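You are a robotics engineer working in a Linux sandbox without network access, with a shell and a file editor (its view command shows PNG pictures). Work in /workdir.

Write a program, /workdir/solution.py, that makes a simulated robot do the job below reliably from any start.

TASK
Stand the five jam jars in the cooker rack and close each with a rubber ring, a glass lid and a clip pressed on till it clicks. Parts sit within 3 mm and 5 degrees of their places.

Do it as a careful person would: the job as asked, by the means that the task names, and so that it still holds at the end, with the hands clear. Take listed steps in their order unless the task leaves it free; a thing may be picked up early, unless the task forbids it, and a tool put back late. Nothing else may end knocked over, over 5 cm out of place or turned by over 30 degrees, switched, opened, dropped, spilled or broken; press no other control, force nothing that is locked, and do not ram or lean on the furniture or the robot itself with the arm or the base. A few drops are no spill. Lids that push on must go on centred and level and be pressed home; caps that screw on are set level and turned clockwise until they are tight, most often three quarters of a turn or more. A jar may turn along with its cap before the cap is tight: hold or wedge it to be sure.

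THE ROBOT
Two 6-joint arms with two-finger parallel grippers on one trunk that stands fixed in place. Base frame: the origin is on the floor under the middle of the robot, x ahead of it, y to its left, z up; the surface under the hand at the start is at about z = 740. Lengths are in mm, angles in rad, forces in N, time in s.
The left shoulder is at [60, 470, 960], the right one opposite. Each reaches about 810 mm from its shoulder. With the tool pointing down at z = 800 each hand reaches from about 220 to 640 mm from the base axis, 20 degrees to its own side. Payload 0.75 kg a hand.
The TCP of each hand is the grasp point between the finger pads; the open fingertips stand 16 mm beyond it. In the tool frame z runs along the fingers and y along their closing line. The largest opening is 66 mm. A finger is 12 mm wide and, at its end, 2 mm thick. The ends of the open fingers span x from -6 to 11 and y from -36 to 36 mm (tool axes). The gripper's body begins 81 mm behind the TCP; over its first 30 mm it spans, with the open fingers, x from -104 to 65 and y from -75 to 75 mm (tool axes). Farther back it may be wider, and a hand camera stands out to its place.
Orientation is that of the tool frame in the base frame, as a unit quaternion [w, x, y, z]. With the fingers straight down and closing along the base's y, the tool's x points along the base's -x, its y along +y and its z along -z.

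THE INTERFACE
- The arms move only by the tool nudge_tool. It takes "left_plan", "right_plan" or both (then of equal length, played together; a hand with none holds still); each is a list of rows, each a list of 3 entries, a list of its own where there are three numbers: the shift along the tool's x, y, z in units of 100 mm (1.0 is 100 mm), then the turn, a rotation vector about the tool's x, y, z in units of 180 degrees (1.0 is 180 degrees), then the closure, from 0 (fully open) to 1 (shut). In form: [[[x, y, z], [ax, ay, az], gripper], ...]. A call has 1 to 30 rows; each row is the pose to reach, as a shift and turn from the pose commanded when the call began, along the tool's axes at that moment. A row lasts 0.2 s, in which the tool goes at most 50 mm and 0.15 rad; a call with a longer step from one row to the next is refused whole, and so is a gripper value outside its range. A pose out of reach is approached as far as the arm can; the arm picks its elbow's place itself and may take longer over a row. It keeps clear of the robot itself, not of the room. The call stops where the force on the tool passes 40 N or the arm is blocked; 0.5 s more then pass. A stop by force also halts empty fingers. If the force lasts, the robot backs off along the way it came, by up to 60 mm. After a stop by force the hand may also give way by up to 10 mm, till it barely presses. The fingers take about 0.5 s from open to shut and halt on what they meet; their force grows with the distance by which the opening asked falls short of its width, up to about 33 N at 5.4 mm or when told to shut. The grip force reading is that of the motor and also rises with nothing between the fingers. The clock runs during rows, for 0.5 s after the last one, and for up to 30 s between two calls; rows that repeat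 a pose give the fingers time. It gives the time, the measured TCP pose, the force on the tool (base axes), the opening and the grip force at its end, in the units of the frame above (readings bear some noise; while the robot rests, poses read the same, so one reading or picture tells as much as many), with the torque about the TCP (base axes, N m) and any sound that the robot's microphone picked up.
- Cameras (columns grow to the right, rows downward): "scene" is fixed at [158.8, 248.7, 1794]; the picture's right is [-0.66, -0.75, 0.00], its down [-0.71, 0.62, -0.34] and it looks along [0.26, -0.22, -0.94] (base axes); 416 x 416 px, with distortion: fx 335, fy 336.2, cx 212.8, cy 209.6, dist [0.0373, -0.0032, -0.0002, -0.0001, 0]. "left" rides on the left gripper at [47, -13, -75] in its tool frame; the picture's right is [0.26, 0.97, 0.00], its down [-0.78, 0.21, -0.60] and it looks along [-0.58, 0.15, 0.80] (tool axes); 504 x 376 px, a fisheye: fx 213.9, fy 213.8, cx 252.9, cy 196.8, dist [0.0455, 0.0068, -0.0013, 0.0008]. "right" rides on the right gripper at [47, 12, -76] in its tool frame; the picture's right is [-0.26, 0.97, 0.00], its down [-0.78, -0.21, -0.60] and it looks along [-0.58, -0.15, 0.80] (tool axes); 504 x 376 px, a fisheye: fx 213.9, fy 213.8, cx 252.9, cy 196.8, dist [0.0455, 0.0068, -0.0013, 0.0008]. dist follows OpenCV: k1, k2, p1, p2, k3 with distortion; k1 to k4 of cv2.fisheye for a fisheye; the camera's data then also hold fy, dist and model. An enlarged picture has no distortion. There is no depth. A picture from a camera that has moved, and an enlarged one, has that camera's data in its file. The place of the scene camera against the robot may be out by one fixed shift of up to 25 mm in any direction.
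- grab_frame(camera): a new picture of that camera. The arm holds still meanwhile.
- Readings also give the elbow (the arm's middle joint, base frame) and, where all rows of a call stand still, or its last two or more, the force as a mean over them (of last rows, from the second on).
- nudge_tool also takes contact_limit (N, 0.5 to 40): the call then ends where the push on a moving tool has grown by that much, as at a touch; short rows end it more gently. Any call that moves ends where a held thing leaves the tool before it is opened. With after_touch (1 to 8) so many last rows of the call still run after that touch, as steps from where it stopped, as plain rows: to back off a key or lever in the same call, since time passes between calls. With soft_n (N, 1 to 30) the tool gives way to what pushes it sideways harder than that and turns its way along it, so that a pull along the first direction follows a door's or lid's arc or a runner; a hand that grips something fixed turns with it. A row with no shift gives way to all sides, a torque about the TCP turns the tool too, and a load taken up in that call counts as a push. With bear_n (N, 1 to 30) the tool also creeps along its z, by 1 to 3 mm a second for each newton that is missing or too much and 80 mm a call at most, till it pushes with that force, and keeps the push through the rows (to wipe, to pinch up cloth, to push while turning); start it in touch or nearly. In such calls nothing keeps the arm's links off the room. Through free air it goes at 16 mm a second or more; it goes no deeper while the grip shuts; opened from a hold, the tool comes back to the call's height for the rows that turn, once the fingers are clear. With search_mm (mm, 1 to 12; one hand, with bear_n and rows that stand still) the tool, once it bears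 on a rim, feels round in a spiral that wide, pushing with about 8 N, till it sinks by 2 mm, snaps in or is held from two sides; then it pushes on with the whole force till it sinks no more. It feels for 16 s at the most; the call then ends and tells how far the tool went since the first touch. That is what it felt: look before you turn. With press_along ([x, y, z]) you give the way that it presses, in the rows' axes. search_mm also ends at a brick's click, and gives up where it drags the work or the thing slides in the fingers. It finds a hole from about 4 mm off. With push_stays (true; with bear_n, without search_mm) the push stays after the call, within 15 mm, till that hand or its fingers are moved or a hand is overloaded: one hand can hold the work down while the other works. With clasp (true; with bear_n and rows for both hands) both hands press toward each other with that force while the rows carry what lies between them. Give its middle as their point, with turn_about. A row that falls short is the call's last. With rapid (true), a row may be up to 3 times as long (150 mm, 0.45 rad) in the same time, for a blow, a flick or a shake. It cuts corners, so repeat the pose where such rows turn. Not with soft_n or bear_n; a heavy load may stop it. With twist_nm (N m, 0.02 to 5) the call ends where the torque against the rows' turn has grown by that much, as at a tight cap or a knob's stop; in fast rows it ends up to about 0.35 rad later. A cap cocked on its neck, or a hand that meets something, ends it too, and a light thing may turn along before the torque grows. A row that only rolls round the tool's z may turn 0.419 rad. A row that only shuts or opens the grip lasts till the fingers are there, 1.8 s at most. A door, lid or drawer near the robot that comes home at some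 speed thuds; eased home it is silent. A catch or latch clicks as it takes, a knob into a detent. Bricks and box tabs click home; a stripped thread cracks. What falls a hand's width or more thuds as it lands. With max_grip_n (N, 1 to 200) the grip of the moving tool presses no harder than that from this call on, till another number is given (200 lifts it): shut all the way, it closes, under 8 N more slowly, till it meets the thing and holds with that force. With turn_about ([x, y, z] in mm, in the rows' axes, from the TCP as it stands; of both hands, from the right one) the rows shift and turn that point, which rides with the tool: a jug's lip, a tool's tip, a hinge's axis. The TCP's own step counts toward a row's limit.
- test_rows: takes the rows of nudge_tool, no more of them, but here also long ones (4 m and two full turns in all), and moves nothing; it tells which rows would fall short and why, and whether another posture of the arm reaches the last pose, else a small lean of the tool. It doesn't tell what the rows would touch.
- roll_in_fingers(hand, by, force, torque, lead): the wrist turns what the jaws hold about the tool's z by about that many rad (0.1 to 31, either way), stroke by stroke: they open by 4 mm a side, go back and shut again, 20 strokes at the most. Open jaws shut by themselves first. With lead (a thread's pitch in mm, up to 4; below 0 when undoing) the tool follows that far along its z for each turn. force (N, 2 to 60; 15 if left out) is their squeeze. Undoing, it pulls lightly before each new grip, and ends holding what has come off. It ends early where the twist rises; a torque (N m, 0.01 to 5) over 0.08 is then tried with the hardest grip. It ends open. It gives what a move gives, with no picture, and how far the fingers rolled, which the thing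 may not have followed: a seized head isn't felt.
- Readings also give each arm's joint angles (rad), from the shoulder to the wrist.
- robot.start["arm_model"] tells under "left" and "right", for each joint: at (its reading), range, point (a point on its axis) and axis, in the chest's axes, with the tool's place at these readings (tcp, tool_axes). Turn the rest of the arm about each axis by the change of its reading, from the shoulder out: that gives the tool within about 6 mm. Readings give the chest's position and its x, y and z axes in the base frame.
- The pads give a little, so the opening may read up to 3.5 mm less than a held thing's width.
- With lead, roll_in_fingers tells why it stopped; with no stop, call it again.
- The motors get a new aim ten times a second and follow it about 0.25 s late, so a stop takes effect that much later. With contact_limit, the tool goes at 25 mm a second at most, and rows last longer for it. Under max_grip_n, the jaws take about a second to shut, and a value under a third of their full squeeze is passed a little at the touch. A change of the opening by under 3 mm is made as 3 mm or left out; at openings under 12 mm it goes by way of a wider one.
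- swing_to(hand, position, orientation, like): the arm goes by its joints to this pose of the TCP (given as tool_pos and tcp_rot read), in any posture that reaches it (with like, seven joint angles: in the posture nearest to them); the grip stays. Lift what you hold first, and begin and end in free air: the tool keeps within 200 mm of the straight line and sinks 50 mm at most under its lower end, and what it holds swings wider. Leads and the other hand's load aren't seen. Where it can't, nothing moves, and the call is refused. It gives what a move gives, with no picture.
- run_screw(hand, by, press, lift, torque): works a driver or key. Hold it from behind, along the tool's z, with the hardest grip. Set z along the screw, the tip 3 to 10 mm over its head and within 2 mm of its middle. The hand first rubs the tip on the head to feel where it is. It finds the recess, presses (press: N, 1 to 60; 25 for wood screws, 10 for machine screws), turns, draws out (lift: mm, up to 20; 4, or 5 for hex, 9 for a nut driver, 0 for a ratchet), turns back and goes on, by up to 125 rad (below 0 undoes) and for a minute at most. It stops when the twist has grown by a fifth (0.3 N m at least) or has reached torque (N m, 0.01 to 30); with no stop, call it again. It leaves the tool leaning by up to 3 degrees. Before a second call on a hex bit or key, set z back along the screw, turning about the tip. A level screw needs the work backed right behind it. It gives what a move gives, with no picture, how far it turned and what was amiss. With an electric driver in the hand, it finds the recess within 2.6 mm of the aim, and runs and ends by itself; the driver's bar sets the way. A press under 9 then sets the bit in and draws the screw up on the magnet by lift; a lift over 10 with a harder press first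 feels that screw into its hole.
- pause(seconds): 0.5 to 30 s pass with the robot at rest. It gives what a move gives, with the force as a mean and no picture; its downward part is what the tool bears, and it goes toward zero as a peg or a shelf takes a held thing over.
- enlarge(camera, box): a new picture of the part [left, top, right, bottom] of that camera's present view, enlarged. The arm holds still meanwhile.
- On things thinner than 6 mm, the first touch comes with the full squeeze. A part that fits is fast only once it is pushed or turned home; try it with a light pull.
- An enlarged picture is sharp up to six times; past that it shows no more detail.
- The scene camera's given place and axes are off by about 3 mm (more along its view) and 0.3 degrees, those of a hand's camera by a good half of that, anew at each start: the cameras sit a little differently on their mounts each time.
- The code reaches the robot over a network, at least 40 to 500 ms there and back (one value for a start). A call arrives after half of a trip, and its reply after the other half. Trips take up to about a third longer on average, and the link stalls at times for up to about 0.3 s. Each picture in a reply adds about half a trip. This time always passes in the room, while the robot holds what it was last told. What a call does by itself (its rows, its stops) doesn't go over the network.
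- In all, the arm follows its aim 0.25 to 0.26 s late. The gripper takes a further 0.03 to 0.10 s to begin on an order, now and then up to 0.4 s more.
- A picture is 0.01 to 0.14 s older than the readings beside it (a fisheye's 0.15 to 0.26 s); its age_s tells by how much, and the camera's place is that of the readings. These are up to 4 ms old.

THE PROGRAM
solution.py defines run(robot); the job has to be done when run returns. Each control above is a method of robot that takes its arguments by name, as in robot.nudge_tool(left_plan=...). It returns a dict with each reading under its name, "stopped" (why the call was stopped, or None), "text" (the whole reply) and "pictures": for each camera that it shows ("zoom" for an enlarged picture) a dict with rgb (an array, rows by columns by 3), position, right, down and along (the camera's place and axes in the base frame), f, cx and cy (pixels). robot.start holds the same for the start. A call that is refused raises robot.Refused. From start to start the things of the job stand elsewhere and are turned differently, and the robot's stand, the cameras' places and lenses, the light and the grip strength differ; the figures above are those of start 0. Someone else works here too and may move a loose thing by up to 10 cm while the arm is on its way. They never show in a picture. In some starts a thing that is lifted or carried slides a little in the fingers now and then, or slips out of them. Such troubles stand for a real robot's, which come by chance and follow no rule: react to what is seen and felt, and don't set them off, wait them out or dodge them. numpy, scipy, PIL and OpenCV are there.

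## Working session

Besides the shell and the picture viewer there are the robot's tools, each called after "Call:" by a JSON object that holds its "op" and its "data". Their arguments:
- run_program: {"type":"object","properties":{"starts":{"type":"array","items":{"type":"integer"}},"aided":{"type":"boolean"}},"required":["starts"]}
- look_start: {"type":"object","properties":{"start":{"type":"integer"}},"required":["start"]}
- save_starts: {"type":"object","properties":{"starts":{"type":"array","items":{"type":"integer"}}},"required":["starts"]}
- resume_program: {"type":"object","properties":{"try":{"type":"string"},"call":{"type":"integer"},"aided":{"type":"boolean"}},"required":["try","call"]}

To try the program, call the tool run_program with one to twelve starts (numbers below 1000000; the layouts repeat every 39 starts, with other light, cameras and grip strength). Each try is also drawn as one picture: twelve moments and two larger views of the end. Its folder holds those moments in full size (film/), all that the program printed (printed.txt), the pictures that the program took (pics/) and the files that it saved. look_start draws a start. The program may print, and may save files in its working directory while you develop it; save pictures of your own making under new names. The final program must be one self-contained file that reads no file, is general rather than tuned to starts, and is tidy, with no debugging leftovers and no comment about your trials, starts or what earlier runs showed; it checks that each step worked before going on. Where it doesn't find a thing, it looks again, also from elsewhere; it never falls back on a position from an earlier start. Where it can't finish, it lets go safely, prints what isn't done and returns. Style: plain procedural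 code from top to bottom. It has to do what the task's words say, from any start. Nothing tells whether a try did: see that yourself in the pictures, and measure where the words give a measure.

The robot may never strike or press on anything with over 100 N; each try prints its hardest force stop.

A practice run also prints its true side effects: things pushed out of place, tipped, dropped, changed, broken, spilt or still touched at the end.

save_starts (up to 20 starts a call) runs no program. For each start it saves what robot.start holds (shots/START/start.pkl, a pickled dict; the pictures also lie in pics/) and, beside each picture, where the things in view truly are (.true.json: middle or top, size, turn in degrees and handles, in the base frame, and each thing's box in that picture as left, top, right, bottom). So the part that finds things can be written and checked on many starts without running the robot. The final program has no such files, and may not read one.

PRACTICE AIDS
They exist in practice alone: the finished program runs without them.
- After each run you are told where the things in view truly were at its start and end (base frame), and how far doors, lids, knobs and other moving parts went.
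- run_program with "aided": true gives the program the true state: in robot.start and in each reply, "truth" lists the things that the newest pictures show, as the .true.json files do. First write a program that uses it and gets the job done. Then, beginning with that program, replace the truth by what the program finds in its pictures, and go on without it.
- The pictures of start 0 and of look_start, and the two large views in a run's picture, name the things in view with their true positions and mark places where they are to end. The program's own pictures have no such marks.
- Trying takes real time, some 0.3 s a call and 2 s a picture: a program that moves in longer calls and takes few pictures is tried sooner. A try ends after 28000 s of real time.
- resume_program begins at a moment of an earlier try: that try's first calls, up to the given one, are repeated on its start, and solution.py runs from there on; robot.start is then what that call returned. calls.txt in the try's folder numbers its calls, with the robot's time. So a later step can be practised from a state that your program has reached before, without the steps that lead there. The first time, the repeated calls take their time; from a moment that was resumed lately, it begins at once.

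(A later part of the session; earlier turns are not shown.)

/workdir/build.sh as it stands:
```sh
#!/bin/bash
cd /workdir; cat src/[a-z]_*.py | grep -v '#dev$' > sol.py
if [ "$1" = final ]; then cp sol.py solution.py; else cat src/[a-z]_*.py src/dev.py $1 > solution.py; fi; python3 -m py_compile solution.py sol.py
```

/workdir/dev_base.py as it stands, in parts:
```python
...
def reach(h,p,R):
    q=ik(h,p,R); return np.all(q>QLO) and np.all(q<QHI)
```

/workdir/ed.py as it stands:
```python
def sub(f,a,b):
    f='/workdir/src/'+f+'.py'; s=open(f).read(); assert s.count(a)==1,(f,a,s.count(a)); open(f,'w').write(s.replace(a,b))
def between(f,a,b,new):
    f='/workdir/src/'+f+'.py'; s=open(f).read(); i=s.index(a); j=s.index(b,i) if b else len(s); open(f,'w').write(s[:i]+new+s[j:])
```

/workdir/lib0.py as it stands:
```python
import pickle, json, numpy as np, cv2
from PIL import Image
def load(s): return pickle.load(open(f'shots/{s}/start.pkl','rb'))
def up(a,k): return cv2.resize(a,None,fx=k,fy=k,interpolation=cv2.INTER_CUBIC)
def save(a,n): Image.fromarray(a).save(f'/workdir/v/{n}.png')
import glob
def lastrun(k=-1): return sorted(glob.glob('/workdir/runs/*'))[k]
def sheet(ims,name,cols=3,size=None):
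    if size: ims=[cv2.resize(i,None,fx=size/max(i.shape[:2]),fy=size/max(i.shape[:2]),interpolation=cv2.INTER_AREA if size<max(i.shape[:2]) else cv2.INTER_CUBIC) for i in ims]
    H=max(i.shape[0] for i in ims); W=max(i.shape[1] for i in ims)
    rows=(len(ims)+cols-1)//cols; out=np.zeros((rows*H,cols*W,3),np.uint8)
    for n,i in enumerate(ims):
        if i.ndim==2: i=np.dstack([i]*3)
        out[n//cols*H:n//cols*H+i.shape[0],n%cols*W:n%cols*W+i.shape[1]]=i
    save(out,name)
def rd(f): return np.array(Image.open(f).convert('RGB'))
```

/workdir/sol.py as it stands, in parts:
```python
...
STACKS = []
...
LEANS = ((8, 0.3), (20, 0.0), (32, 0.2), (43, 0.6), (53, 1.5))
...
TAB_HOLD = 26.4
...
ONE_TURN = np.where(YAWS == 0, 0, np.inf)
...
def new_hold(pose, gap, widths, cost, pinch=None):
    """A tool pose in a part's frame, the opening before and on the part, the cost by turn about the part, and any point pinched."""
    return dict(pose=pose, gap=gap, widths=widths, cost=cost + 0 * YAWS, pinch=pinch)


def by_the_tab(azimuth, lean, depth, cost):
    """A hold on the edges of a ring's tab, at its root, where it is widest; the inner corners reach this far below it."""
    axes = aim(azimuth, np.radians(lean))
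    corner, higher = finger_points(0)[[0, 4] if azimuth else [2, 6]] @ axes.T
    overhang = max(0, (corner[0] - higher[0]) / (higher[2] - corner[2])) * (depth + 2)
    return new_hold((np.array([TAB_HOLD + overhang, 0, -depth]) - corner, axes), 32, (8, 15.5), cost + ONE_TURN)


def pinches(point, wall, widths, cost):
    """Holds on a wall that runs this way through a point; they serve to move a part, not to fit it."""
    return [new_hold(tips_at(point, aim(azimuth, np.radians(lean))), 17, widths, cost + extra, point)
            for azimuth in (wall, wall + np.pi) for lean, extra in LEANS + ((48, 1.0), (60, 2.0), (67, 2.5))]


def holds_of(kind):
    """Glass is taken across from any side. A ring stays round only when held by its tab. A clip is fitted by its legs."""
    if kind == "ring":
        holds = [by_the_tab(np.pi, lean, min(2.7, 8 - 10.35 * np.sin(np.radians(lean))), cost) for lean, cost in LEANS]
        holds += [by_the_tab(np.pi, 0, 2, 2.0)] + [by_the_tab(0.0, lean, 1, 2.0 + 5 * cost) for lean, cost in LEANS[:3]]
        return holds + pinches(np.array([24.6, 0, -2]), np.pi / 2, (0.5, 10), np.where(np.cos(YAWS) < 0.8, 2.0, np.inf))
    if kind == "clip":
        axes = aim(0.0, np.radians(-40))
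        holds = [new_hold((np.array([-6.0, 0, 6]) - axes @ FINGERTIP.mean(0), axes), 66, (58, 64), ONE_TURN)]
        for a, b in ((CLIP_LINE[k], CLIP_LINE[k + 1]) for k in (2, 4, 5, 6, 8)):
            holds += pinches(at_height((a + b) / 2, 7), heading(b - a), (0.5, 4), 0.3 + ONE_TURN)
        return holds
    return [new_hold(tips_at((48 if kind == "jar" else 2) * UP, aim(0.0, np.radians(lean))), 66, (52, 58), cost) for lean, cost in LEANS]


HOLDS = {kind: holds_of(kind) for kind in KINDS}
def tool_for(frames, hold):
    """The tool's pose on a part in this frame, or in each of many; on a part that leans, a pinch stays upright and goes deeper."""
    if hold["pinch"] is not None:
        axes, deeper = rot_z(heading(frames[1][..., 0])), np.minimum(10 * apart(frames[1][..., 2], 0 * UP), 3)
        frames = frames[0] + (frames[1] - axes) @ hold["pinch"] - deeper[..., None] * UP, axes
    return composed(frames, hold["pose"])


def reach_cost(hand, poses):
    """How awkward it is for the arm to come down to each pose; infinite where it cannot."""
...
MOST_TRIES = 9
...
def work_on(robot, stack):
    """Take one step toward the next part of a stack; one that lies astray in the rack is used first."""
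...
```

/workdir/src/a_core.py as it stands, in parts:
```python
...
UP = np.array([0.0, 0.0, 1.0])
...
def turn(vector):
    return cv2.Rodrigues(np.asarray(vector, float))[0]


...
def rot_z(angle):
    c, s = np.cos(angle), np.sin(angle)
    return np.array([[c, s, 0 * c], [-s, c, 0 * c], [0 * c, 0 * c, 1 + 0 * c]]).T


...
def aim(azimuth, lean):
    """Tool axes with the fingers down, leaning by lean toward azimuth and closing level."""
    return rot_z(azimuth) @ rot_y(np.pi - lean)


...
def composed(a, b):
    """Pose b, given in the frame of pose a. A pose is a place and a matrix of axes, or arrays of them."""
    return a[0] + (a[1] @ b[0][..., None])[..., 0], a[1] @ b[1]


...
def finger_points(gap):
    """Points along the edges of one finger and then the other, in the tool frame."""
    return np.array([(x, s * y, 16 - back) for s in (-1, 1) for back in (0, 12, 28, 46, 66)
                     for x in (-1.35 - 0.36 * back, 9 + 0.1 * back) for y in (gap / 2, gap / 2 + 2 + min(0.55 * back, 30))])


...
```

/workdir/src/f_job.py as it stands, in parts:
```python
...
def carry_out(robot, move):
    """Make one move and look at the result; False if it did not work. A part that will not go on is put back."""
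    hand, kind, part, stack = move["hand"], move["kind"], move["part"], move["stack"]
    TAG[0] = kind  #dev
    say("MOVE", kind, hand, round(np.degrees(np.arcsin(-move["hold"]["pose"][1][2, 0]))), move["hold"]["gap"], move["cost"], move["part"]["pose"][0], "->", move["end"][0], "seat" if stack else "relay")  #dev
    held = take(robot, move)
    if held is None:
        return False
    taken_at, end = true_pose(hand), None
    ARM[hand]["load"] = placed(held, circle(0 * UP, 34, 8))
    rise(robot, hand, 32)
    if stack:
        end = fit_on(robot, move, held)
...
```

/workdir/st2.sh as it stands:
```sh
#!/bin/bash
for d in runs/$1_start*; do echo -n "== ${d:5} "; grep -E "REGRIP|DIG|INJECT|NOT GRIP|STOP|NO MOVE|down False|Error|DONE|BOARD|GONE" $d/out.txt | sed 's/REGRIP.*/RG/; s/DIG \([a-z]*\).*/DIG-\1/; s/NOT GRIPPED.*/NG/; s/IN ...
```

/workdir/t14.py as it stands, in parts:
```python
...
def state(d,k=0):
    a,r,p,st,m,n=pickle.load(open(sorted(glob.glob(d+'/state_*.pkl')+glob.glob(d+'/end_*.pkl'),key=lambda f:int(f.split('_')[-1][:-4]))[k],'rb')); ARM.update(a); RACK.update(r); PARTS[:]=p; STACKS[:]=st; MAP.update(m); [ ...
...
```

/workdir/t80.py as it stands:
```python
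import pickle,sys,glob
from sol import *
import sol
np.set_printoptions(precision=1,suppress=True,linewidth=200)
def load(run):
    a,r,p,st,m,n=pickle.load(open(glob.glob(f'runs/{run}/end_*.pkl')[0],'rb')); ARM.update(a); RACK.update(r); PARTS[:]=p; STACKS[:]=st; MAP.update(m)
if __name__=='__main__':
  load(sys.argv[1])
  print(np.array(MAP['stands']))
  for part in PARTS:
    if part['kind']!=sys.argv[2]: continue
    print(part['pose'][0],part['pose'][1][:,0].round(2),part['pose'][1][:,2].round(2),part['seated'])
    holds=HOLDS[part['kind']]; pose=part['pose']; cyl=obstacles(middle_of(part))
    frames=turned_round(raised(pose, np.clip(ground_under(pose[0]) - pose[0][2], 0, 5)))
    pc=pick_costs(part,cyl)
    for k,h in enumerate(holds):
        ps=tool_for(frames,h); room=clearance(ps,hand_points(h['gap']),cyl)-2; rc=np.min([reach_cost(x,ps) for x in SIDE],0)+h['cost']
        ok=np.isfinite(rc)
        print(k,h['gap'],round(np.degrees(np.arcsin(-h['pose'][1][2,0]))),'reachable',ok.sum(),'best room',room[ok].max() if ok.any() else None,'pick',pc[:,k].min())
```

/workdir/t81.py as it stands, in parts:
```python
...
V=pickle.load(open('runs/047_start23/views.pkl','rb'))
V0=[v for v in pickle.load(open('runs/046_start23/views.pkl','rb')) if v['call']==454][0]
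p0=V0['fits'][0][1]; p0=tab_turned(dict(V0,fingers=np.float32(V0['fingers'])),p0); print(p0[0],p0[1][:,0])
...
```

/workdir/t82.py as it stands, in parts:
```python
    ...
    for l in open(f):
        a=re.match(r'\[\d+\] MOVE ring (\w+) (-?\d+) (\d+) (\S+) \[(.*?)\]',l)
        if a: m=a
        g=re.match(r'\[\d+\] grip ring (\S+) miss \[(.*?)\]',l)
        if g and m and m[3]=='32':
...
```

```bash
cd /workdir && cat > t85.py <<'E'
from t80 import *
from t14 import state
def rolled(lean,roll,sweep=0,gap=24):
    axes=turn([np.radians(roll),0,0])@aim(np.pi,np.radians(lean))
    corner=np.array([-1.35,0,16])@axes.T
    return new_hold(composed((0*UP,rot_z(np.radians(sweep))),(np.array([TAB_HOLD,0,-3])-corner,axes)),gap,(8,15.5),ONE_TURN)
state('runs/046_start23',-1)
LE=(0,8,14,20,26,32,43,53)
for place,hd in (((641,-150),134),((631,-153),139),((600,-100),125)):
  print(place,hd)
  for sweep in (0,15,20,25):
    out=[]
    for r in (0,10,15,20,25,30):
        holds=[rolled(l,s*r,sweep) for l in LE for s in (-1,1)]
        ds=np.arange(-100,200,5.)
        fr=(np.array([*place,760])+np.outer(ds,[1,0,0]),np.repeat(rot_z(np.radians(hd))[None],len(ds),0))
        c=np.array([reach_cost('right',tool_for(fr,x)) for x in holds])
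        ok=np.isfinite(c.min(0)); k=np.flatnonzero(ok).max() if ok.any() else 0
        b=c[:,k].argmin(); out.append(f"roll{r}:{ds[k]:.0f}({LE[b//2]})")
    print('  sweep',sweep,*out)
E
OMP_NUM_THREADS=1 python3 t85.py; cat > t86.py <<'E'
import glob,pickle,numpy as np
seen={}
for d in sorted(glob.glob('runs/*_start*')):
    f=sorted(glob.glob(d+'/state_*.pkl'),key=lambda f:int(f.split('_')[-1][:-4]))
    if not f or int(d[5:8])<26: continue
    try: a,r,p,st,m,k=pickle.load(open(f[0],'rb'))
    except Exception: continue
    if k>200: continue
    R=np.array([q['pose'][0] for q in p if q['kind']=='ring'])
    if len(R)!=5: continue
    back=R[np.argsort(-R[:,0])[:3]]; mid=back[np.argsort(back[:,1])[1]]
    seen.setdefault(int(d.split('start')[1])%39,[]).append(np.hypot(mid[0]-60,mid[1]+470).round())
print({k:(min(v),max(v)) for k,v in sorted(seen.items())})
E
python3 t86.py | sed 's/np.float64//g'
```

```text
(641, -150) 134
  sweep 0 roll0:-75(26) roll10:-30(20) roll15:-15(20) roll20:5(20) roll25:25(20) roll30:40(20)
  sweep 15 roll0:-25(43) roll10:10(43) roll15:25(32) roll20:35(32) roll25:50(32) roll30:60(32)
  sweep 20 roll0:-5(43) roll10:25(43) roll15:40(43) roll20:50(43) roll25:60(43) roll30:70(32)
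  sweep 25 roll0:15(53) roll10:40(43) roll15:50(43) roll20:60(43) roll25:70(43) roll30:80(43)
(631, -153) 139
  sweep 0 roll0:-45(32) roll10:-10(26) roll15:10(26) roll20:25(26) roll25:45(26) roll30:55(26)
  sweep 15 roll0:5(43) roll10:35(43) roll15:50(43) roll20:60(43) roll25:70(43) roll30:80(32)
  sweep 20 roll0:25(53) roll10:50(43) roll15:65(43) roll20:75(43) roll25:80(43) roll30:90(43)
  sweep 25 roll0:45(53) roll10:65(53) roll15:75(43) roll20:85(43) roll25:90(43) roll30:95(43)
(600, -100) 125
  sweep 0 roll0:-90(0) roll10:-40(0) roll15:-20(0) roll20:0(0) roll25:20(0) roll30:40(0)
  sweep 15 roll0:-60(26) roll10:-15(26) roll15:5(20) roll20:25(20) roll25:40(20) roll30:55(20)
  sweep 20 roll0:-45(32) roll10:-5(26) roll15:15(26) roll20:35(26) roll25:50(26) roll30:65(26)
  sweep 25 roll0:-25(43) roll10:10(32) roll15:30(32) roll20:45(32) roll25:60(32) roll30:75(32)
{0: ((545.0), (549.0)), 1: ((539.0), (546.0)), 2: ((533.0), (535.0)), 3: ((608.0), (614.0)), 4: ((471.0), (477.0)), 5: ((541.0), (545.0)), 6: ((601.0), (606.0)), 7: ((602.0), (606.0)), 8: ((612.0), (614.0)), 9: ((629.0), (647.0)), 10: ((581.0), (583.0)), 11: ((598.0), (600.0)), 12: ((610.0), (632.0)), 13: ((575.0), (581.0)), 14: ((585.0), (590.0)), 15: ((504.0), (509.0)), 16: ((559.0), (564.0)), 17: ((507.0), (509.0)), 18: ((576.0), (576.0)), 19: ((577.0), (577.0)), 20: ((617.0), (617.0)), 21: ((599.0), (599.0)), 22: ((539.0), (539.0)), 23: ((653.0), (653.0)), 24: ((542.0), (542.0)), 25: ((560.0), (560.0)), 26: ((576.0), (576.0)), 27: ((528.0), (528.0)), 28: ((589.0), (589.0))}
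```

```bash
cd /workdir && cat > e92.py <<'E'
from ed import *
between('e_plan','def by_the_tab(','def pinches(','''def by_the_tab(azimuth, lean, depth, cost, roll=0):
    """A hold on the edges of a ring's tab, at its root, where it is widest; the inner corners reach this far below it.

    A roll about the tab's length brings a tab that points across the arm into reach.
    """
    axes = aim(azimuth, np.radians(lean))
    corner, higher = finger_points(0)[[0, 4] if azimuth else [2, 6]] @ axes.T
    overhang = max(0, (corner[0] - higher[0]) / (higher[2] - corner[2])) * (depth + 2)
    pose = composed((UP, turn([np.radians(roll), 0, 0])), (np.array([TAB_HOLD + overhang, 0, -1 - depth]) - corner, axes))
    return new_hold(pose, 32 - abs(roll) / 5, (8, 15.5), cost + ONE_TURN)


''')
sub('e_plan','''for lean, cost in LEANS[:3]]
''','''for lean, cost in LEANS[:3]]
        holds += [by_the_tab(np.pi, lean, 2.7, cost, side * roll) for lean, roll, cost in ((22, 14, 1.5), (15, 27, 4.0)) for side in (-1, 1)]
''')
sub('f_job','''round(np.degrees(np.arcsin(-move["hold"]["pose"][1][2, 0]))), move["hold"]["gap"]''','''round(np.degrees(np.arcsin(-move["hold"]["pose"][1][2, 0]))), round(move["hold"]["gap"])''')
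E
python3 e92.py; cat > exp/roll.py <<'E'
# test of the rolled tab holds: they are made the cheapest, and the job stops after the rings
for k,h in enumerate(HOLDS['ring']):
    if 20<h['gap']<32: h['cost']=ONE_TURN-(3 if h['gap']>28 else 4.2)
def fill_rack(robot):
    for _ in range(2):
        while unfinished := [stack for stack in STACKS if stack["done"] < 2 and stack["tries"] < MOST_TRIES]:
            work_on(robot, min(unfinished, key=precedence))
        for stack in STACKS: stack["tries"] = 0
main=job
def run(robot):
    import io,contextlib
    with contextlib.redirect_stdout(io.StringIO()): run0(robot)
E
./build.sh exp/roll.py; cat t45.py | head -40; OMP_NUM_THREADS=1 timeout 500 python3 t45.py 0 046_start23 046_start20 2>&1 | tail
```

```text
# planner only: whole job with perfect execution, with the rack shifted and turned
import sys,time
from sol import *
from t14 import state
np.set_printoptions(precision=0,suppress=True,linewidth=200)
for d in sys.argv[2:]:
    state('runs/'+d); rng=np.random.default_rng(int(sys.argv[1])); t=time.time()
    if int(sys.argv[1]):
        RACK['centre']=RACK['centre']+np.r_[rng.uniform(-10,25),rng.uniform(-25,25),0]; RACK['yaw']+=rng.uniform(-.35,.35)
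        for s,p in zip(STACKS,on_rack(SOCKETS)): s['place']=p
    out=[]
    def do(m):
        forget(m['part']); end=m['end'] if m['kind']=='clip' or m['kind']=='ring' else (m['end'][0],np.eye(3)); out.append(f"{m['kind'][0]}{'' if m['stack'] else '~'}{m['cost']:.0f}"); return end
    for part in PARTS[:]:
        m=plan_move([part],STACKS[0],directly=False) if in_the_racks_lee(part) else None
        if m: remember(m['kind'],do(m),2)
    while un:=[s for s in STACKS if s['done']<4 and s['tries']<9]:
        s=min(un,key=precedence); kind=KINDS[s['done']]; here=[p for p in parts_at(s) if p['kind']==kind]
        if here:
            forget(here[0]); s.update(done=s['done']+1,tries=0)
            if kind=='ring': s['tab']=heading(here[0]['pose'][1][:,0])
            continue
        s['tries']+=1; m=plan_move([p for p in PARTS if p['kind']==kind],s)
        if m is None: out.append('NOMOVE'); s['tries']=9
        else: remember(kind,do(m),2)
    print(d,RACK['centre'][:2],[s['done'] for s in STACKS],' '.join(out),round(time.time()-t),flush=True)
046_start23 [485. 148.] [4, 4, 1, 4, 4] c~9 j0 j0 j0 j0 j0 r4 r1 r4 r0 r2 r3 NOMOVE l1 l~3 l0 l2 l2 c~5 c1 c~5 c1 c~4 c1 c~5 c1 20
046_start20 [460.  81.] [4, 4, 4, 4, 4] j1 j0 j0 j0 j0 r4 r0 r3 r1 r1 r0 l0 l2 l1 l0 l0 c1 c4 c4 c1 c~5 c1 10
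```

Call:
{"op": "run_program", "data": {"starts": [62,321,59,60,315,324]}}

```text
start 62: the program crashed; ended at 0 s after 0 calls; force stops 0; side effects: none; picture: runs/049_start62/film.png
truly, at the start (base frame, mm): cooker rack middle [486.0, 139.0, 761.0], turned 0.0 degrees; jam jar middle [370.0, 453.0, 773.0], turned 76.0 degrees; rubber ring middle [648.0, -71.0, 761.0], turned -74.0 degrees; glass lid middle [462.0, -23.0, 745.0], turned -89.0 degrees; jam jar middle [379.0, 344.0, 773.0], turned -37.0 degrees; rubber ring middle [642.0, -153.0, 761.0], turned -129.0 degrees; glass lid middle [474.0, -156.0, 745.0], turned -88.0 degrees; jam jar middle [622.0, 344.0, 773.0], turned 19.0 degrees; rubber ring middle [635.0, -241.0, 761.0], turned -89.0 degrees; glass lid middle [457.0, -277.0, 745.0], turned -61.0 degrees; jam jar middle [622.0, 452.0, 773.0], turned 112.0 degrees; rubber ring middle [567.0, -109.0, 761.0], turned -54.0 degrees; glass lid middle [376.0, -83.0, 745.0], turned -93.0 degrees; jam jar middle [492.0, 563.0, 773.0], turned 147.0 degrees; rubber ring middle [560.0, -191.0, 761.0], turned -109.0 degrees; glass lid middle [397.0, -181.0, 745.0], turned -97.0 degrees
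truly, at the end (base frame, mm): cooker rack middle [486.0, 139.0, 761.0], turned 0.0 degrees; jam jar middle [370.0, 453.0, 773.0], turned 76.0 degrees; rubber ring middle [648.0, -71.0, 761.0], turned -74.0 degrees; glass lid middle [462.0, -23.0, 745.0], turned -89.0 degrees; jam jar middle [379.0, 344.0, 773.0], turned -37.0 degrees; rubber ring middle [642.0, -153.0, 761.0], turned -129.0 degrees; glass lid middle [474.0, -156.0, 745.0], turned -88.0 degrees; jam jar middle [622.0, 344.0, 773.0], turned 19.0 degrees; rubber ring middle [635.0, -241.0, 761.0], turned -89.0 degrees; glass lid middle [457.0, -277.0, 745.0], turned -61.0 degrees; jam jar middle [622.0, 452.0, 773.0], turned 112.0 degrees; rubber ring middle [567.0, -109.0, 761.0], turned -54.0 degrees; glass lid middle [376.0, -83.0, 745.0], turned -93.0 degrees; jam jar middle [492.0, 563.0, 773.0], turned 147.0 degrees; rubber ring middle [560.0, -191.0, 761.0], turned -109.0 degrees; glass lid middle [397.0, -181.0, 745.0], turned -97.0 degrees
Traceback (most recent call last):
  File "solution.py", line 1992, in run
    with contextlib.redirect_stdout(io.StringIO()): run0(robot)
                                                    ^^^^
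NameError: name 'run0' is not defined. Did you mean: 'run'?

start 321: the program crashed; ended at 0 s after 0 calls; force stops 0; side effects: none; picture: runs/049_start321/film.png
truly, at the start (base frame, mm): cooker rack middle [473.0, 123.0, 761.0], turned -89.0 degrees; jam jar middle [298.0, 482.0, 773.0], turned -42.0 degrees; rubber ring middle [605.0, -88.0, 761.0], turned -72.0 degrees; glass lid middle [306.0, 86.0, 745.0], turned -27.0 degrees; jam jar middle [600.0, 374.0, 773.0], turned -87.0 degrees; rubber ring middle [603.0, -170.0, 761.0], turned -127.0 degrees; glass lid middle [404.0, -85.0, 745.0], turned 95.0 degrees; jam jar middle [361.0, 392.0, 773.0], turned 18.0 degrees; rubber ring middle [599.0, -258.0, 761.0], turned -87.0 degrees; glass lid middle [429.0, -268.0, 745.0], turned -102.0 degrees; jam jar middle [408.0, 484.0, 773.0], turned 131.0 degrees; rubber ring middle [526.0, -129.0, 761.0], turned -52.0 degrees; glass lid middle [316.0, -66.0, 745.0], turned 3.0 degrees; jam jar middle [442.0, 326.0, 773.0], turned -88.0 degrees; rubber ring middle [522.0, -211.0, 761.0], turned -107.0 degrees; glass lid middle [338.0, -284.0, 745.0], turned 93.0 degrees
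truly, at the end (base frame, mm): cooker rack middle [473.0, 123.0, 761.0], turned -89.0 degrees; jam jar middle [298.0, 482.0, 773.0], turned -42.0 degrees; rubber ring middle [605.0, -88.0, 761.0], turned -72.0 degrees; glass lid middle [306.0, 86.0, 745.0], turned -27.0 degrees; jam jar middle [600.0, 374.0, 773.0], turned -87.0 degrees; rubber ring middle [603.0, -170.0, 761.0], turned -127.0 degrees; glass lid middle [404.0, -85.0, 745.0], turned 95.0 degrees; jam jar middle [361.0, 392.0, 773.0], turned 18.0 degrees; rubber ring middle [599.0, -258.0, 761.0], turned -87.0 degrees; glass lid middle [429.0, -268.0, 745.0], turned -102.0 degrees; jam jar middle [408.0, 484.0, 773.0], turned 131.0 degrees; rubber ring middle [526.0, -129.0, 761.0], turned -52.0 degrees; glass lid middle [316.0, -66.0, 745.0], turned 3.0 degrees; jam jar middle [442.0, 326.0, 773.0], turned -88.0 degrees; rubber ring middle [522.0, -211.0, 761.0], turned -107.0 degrees; glass lid middle [338.0, -284.0, 745.0], turned 93.0 degrees
Traceback (most recent call last):
  File "solution.py", line 1992, in run
    with contextlib.redirect_stdout(io.StringIO()): run0(robot)
                                                    ^^^^
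NameError: name 'run0' is not defined. Did you mean: 'run'?

start 59: the program crashed; ended at 0 s after 0 calls; force stops 0; side effects: none; picture: runs/049_start59/film.png
truly, at the start (base frame, mm): cooker rack middle [470.0, 70.0, 761.0], turned -90.0 degrees; jam jar middle [459.0, 450.0, 773.0], turned -177.0 degrees; rubber ring middle [611.0, -164.0, 761.0], turned -69.0 degrees; glass lid middle [286.0, -92.0, 745.0], turned -145.0 degrees; jam jar middle [617.0, 531.0, 773.0], turned -9.0 degrees; rubber ring middle [613.0, -247.0, 761.0], turned -124.0 degrees; glass lid middle [413.0, -248.0, 745.0], turned -94.0 degrees; jam jar middle [324.0, 426.0, 773.0], turned -57.0 degrees; rubber ring middle [614.0, -335.0, 761.0], turned -84.0 degrees; glass lid middle [428.0, -329.0, 745.0], turned 7.0 degrees; jam jar middle [494.0, 355.0, 773.0], turned -175.0 degrees; rubber ring middle [533.0, -210.0, 761.0], turned -49.0 degrees; glass lid middle [403.0, -106.0, 745.0], turned 20.0 degrees; jam jar middle [688.0, 344.0, 773.0], turned -118.0 degrees; rubber ring middle [534.0, -292.0, 761.0], turned -104.0 degrees; glass lid middle [310.0, -310.0, 745.0], turned 8.0 degrees
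truly, at the end (base frame, mm): cooker rack middle [470.0, 70.0, 761.0], turned -90.0 degrees; jam jar middle [459.0, 450.0, 773.0], turned -177.0 degrees; rubber ring middle [611.0, -164.0, 761.0], turned -69.0 degrees; glass lid middle [286.0, -92.0, 745.0], turned -145.0 degrees; jam jar middle [617.0, 531.0, 773.0], turned -9.0 degrees; rubber ring middle [613.0, -247.0, 761.0], turned -124.0 degrees; glass lid middle [413.0, -248.0, 745.0], turned -94.0 degrees; jam jar middle [324.0, 426.0, 773.0], turned -57.0 degrees; rubber ring middle [614.0, -335.0, 761.0], turned -84.0 degrees; glass lid middle [428.0, -329.0, 745.0], turned 7.0 degrees; jam jar middle [494.0, 355.0, 773.0], turned -175.0 degrees; rubber ring middle [533.0, -210.0, 761.0], turned -49.0 degrees; glass lid middle [403.0, -106.0, 745.0], turned 20.0 degrees; jam jar middle [688.0, 344.0, 773.0], turned -118.0 degrees; rubber ring middle [534.0, -292.0, 761.0], turned -104.0 degrees; glass lid middle [310.0, -310.0, 745.0], turned 8.0 degrees
Traceback (most recent call last):
  File "solution.py", line 1992, in run
    with contextlib.redirect_stdout(io.StringIO()): run0(robot)
                                                    ^^^^
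NameError: name 'run0' is not defined. Did you mean: 'run'?

start 60: the program crashed; ended at 0 s after 0 calls; force stops 0; side effects: none; picture: runs/049_start60/film.png
truly, at the start (base frame, mm): cooker rack middle [501.0, 133.0, 761.0], turned -103.0 degrees; jam jar middle [568.0, 584.0, 773.0], turned 82.0 degrees; rubber ring middle [585.0, -113.0, 761.0], turned -73.0 degrees; glass lid middle [277.0, 235.0, 745.0], turned 89.0 degrees; jam jar middle [594.0, 345.0, 773.0], turned -103.0 degrees; rubber ring middle [581.0, -195.0, 761.0], turned -128.0 degrees; glass lid middle [718.0, -245.0, 745.0], turned 121.0 degrees; jam jar middle [698.0, 387.0, 773.0], turned -33.0 degrees; rubber ring middle [576.0, -283.0, 761.0], turned -88.0 degrees; glass lid middle [393.0, -243.0, 745.0], turned 57.0 degrees; jam jar middle [331.0, 352.0, 773.0], turned 33.0 degrees; rubber ring middle [504.0, -153.0, 761.0], turned -53.0 degrees; glass lid middle [310.0, 51.0, 745.0], turned -167.0 degrees; jam jar middle [456.0, 376.0, 773.0], turned -99.0 degrees; rubber ring middle [500.0, -235.0, 761.0], turned -108.0 degrees; glass lid middle [400.0, -148.0, 745.0], turned 147.0 degrees
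truly, at the end (base frame, mm): cooker rack middle [501.0, 133.0, 761.0], turned -103.0 degrees; jam jar middle [568.0, 584.0, 773.0], turned 82.0 degrees; rubber ring middle [585.0, -113.0, 761.0], turned -73.0 degrees; glass lid middle [277.0, 235.0, 745.0], turned 89.0 degrees; jam jar middle [594.0, 345.0, 773.0], turned -103.0 degrees; rubber ring middle [581.0, -195.0, 761.0], turned -128.0 degrees; glass lid middle [718.0, -245.0, 745.0], turned 121.0 degrees; jam jar middle [698.0, 387.0, 773.0], turned -33.0 degrees; rubber ring middle [576.0, -283.0, 761.0], turned -88.0 degrees; glass lid middle [393.0, -243.0, 745.0], turned 57.0 degrees; jam jar middle [331.0, 352.0, 773.0], turned 33.0 degrees; rubber ring middle [504.0, -153.0, 761.0], turned -53.0 degrees; glass lid middle [310.0, 51.0, 745.0], turned -167.0 degrees; jam jar middle [456.0, 376.0, 773.0], turned -99.0 degrees; rubber ring middle [500.0, -235.0, 761.0], turned -108.0 degrees; glass lid middle [400.0, -148.0, 745.0], turned 147.0 degrees
Traceback (most recent call last):
  File "solution.py", line 1992, in run
    with contextlib.redirect_stdout(io.StringIO()): run0(robot)
                                                    ^^^^
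NameError: name 'run0' is not defined. Did you mean: 'run'?

start 315: the program crashed; ended at 0 s after 0 calls; force stops 0; side effects: none; picture: runs/049_start315/film.png
truly, at the start (base frame, mm): cooker rack middle [556.0, 98.0, 761.0], turned -106.0 degrees; jam jar middle [786.0, 409.0, 773.0], turned -129.0 degrees; rubber ring middle [643.0, -162.0, 761.0], turned -70.0 degrees; glass lid middle [463.0, -112.0, 745.0], turned -94.0 degrees; jam jar middle [626.0, 313.0, 773.0], turned -119.0 degrees; rubber ring middle [644.0, -244.0, 761.0], turned -125.0 degrees; glass lid middle [445.0, -209.0, 745.0], turned -86.0 degrees; jam jar middle [517.0, 352.0, 773.0], turned -72.0 degrees; rubber ring middle [644.0, -333.0, 761.0], turned -85.0 degrees; glass lid middle [381.0, -349.0, 745.0], turned -156.0 degrees; jam jar middle [655.0, 420.0, 773.0], turned 164.0 degrees; rubber ring middle [565.0, -206.0, 761.0], turned -50.0 degrees; glass lid middle [361.0, 1.0, 745.0], turned -152.0 degrees; jam jar middle [325.0, 260.0, 773.0], turned 141.0 degrees; rubber ring middle [565.0, -289.0, 761.0], turned -105.0 degrees; glass lid middle [364.0, -161.0, 745.0], turned 100.0 degrees
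truly, at the end (base frame, mm): cooker rack middle [556.0, 98.0, 761.0], turned -106.0 degrees; jam jar middle [786.0, 409.0, 773.0], turned -129.0 degrees; rubber ring middle [643.0, -162.0, 761.0], turned -70.0 degrees; glass lid middle [463.0, -112.0, 745.0], turned -94.0 degrees; jam jar middle [626.0, 313.0, 773.0], turned -119.0 degrees; rubber ring middle [644.0, -244.0, 761.0], turned -125.0 degrees; glass lid middle [445.0, -209.0, 745.0], turned -86.0 degrees; jam jar middle [517.0, 352.0, 773.0], turned -72.0 degrees; rubber ring middle [644.0, -333.0, 761.0], turned -85.0 degrees; glass lid middle [381.0, -349.0, 745.0], turned -156.0 degrees; jam jar middle [655.0, 420.0, 773.0], turned 164.0 degrees; rubber ring middle [565.0, -206.0, 761.0], turned -50.0 degrees; glass lid middle [361.0, 1.0, 745.0], turned -152.0 degrees; jam jar middle [325.0, 260.0, 773.0], turned 141.0 degrees; rubber ring middle [565.0, -289.0, 761.0], turned -105.0 degrees; glass lid middle [364.0, -161.0, 745.0], turned 100.0 degrees
Traceback (most recent call last):
  File "solution.py", line 1992, in run
    with contextlib.redirect_stdout(io.StringIO()): run0(robot)
                                                    ^^^^
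NameError: name 'run0' is not defined. Did you mean: 'run'?

start 324: the program crashed; ended at 0 s after 0 calls; force stops 0; side effects: none; picture: runs/049_start324/film.png
truly, at the start (base frame, mm): cooker rack middle [541.0, 15.0, 761.0], turned -91.0 degrees; jam jar middle [764.0, 299.0, 773.0], turned -91.0 degrees; rubber ring middle [648.0, -197.0, 761.0], turned -66.0 degrees; glass lid middle [370.0, -82.0, 745.0], turned -116.0 degrees; jam jar middle [674.0, 291.0, 773.0], turned 18.0 degrees; rubber ring middle [654.0, -279.0, 761.0], turned -121.0 degrees; glass lid middle [475.0, -245.0, 745.0], turned -95.0 degrees; jam jar middle [366.0, 97.0, 773.0], turned 150.0 degrees; rubber ring middle [659.0, -367.0, 761.0], turned -81.0 degrees; glass lid middle [467.0, -331.0, 745.0], turned 4.0 degrees; jam jar middle [565.0, 344.0, 773.0], turned -41.0 degrees; rubber ring middle [573.0, -246.0, 761.0], turned -46.0 degrees; glass lid middle [385.0, -197.0, 745.0], turned -4.0 degrees; jam jar middle [425.0, 390.0, 773.0], turned -155.0 degrees; rubber ring middle [577.0, -328.0, 761.0], turned -101.0 degrees; glass lid middle [368.0, -306.0, 745.0], turned -23.0 degrees
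truly, at the end (base frame, mm): cooker rack middle [541.0, 15.0, 761.0], turned -91.0 degrees; jam jar middle [764.0, 299.0, 773.0], turned -91.0 degrees; rubber ring middle [648.0, -197.0, 761.0], turned -66.0 degrees; glass lid middle [370.0, -82.0, 745.0], turned -116.0 degrees; jam jar middle [674.0, 291.0, 773.0], turned 18.0 degrees; rubber ring middle [654.0, -279.0, 761.0], turned -121.0 degrees; glass lid middle [475.0, -245.0, 745.0], turned -95.0 degrees; jam jar middle [366.0, 97.0, 773.0], turned 150.0 degrees; rubber ring middle [659.0, -367.0, 761.0], turned -81.0 degrees; glass lid middle [467.0, -331.0, 745.0], turned 4.0 degrees; jam jar middle [565.0, 344.0, 773.0], turned -41.0 degrees; rubber ring middle [573.0, -246.0, 761.0], turned -46.0 degrees; glass lid middle [385.0, -197.0, 745.0], turned -4.0 degrees; jam jar middle [425.0, 390.0, 773.0], turned -155.0 degrees; rubber ring middle [577.0, -328.0, 761.0], turned -101.0 degrees; glass lid middle [368.0, -306.0, 745.0], turned -23.0 degrees
Traceback (most recent call last):
  File "solution.py", line 1992, in run
    with contextlib.redirect_stdout(io.StringIO()): run0(robot)
                                                    ^^^^
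NameError: name 'run0' is not defined. Did you mean: 'run'?
```

```bash
cd /workdir; ./st2.sh 049; for d in runs/049_*; do echo == $d; grep -E "MOVE ring|grip ring|gentle (1[0-9]|2[0-9]|0)|down |sight ring|SLIP|STOP" $d/out.txt | awk '/MOVE ring/{on=1} on' | sed -E 's/^\[[0-9]+\] +//; s/ +/ /g; s/\[ /[/g; s/ F \[[^]]*\]//; s/ deg \[0. 0. 0.\]//; s/sight ring [0-9.]+/S/; s/MOVE ring/\nM/; s/grip ring/G/; s/gentle/g/; s/down True miss/D/' | tr '\n' ' ' | sed 's/ M /\nM /g' | cut -c1-230; echo; done
```

```text
== 049_start315 
== 049_start321 
== 049_start324 
== 049_start59 
== 049_start60 
== 049_start62 
== runs/049_start315

== runs/049_start321

== runs/049_start324

== runs/049_start59

== runs/049_start60

== runs/049_start62
```

```bash
cd /workdir && cat exp/roll.py && cat exp/full.py && cat build.sh && wc -l src/*.py
```

```text
# test of the rolled tab holds: they are made the cheapest, and the job stops after the rings
for k,h in enumerate(HOLDS['ring']):
    if 20<h['gap']<32: h['cost']=ONE_TURN-(3 if h['gap']>28 else 4.2)
def fill_rack(robot):
    for _ in range(2):
        while unfinished := [stack for stack in STACKS if stack["done"] < 2 and stack["tries"] < MOST_TRIES]:
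            work_on(robot, min(unfinished, key=precedence))
        for stack in STACKS: stack["tries"] = 0
main=job
def run(robot):
    import io,contextlib
    with contextlib.redirect_stdout(io.StringIO()): run0(robot)
main=job
#!/bin/bash
cd /workdir; cat src/[a-z]_*.py | grep -v '#dev$' > sol.py
if [ "$1" = final ]; then cp sol.py solution.py; else cat src/[a-z]_*.py src/dev.py $1 > solution.py; fi; python3 -m py_compile solution.py sol.py
  471 src/a_core.py
  161 src/b_rack.py
  317 src/c_parts.py
  269 src/d_world.py
   52 src/dev.py
  255 src/e_plan.py
  455 src/f_job.py
 1980 total
```

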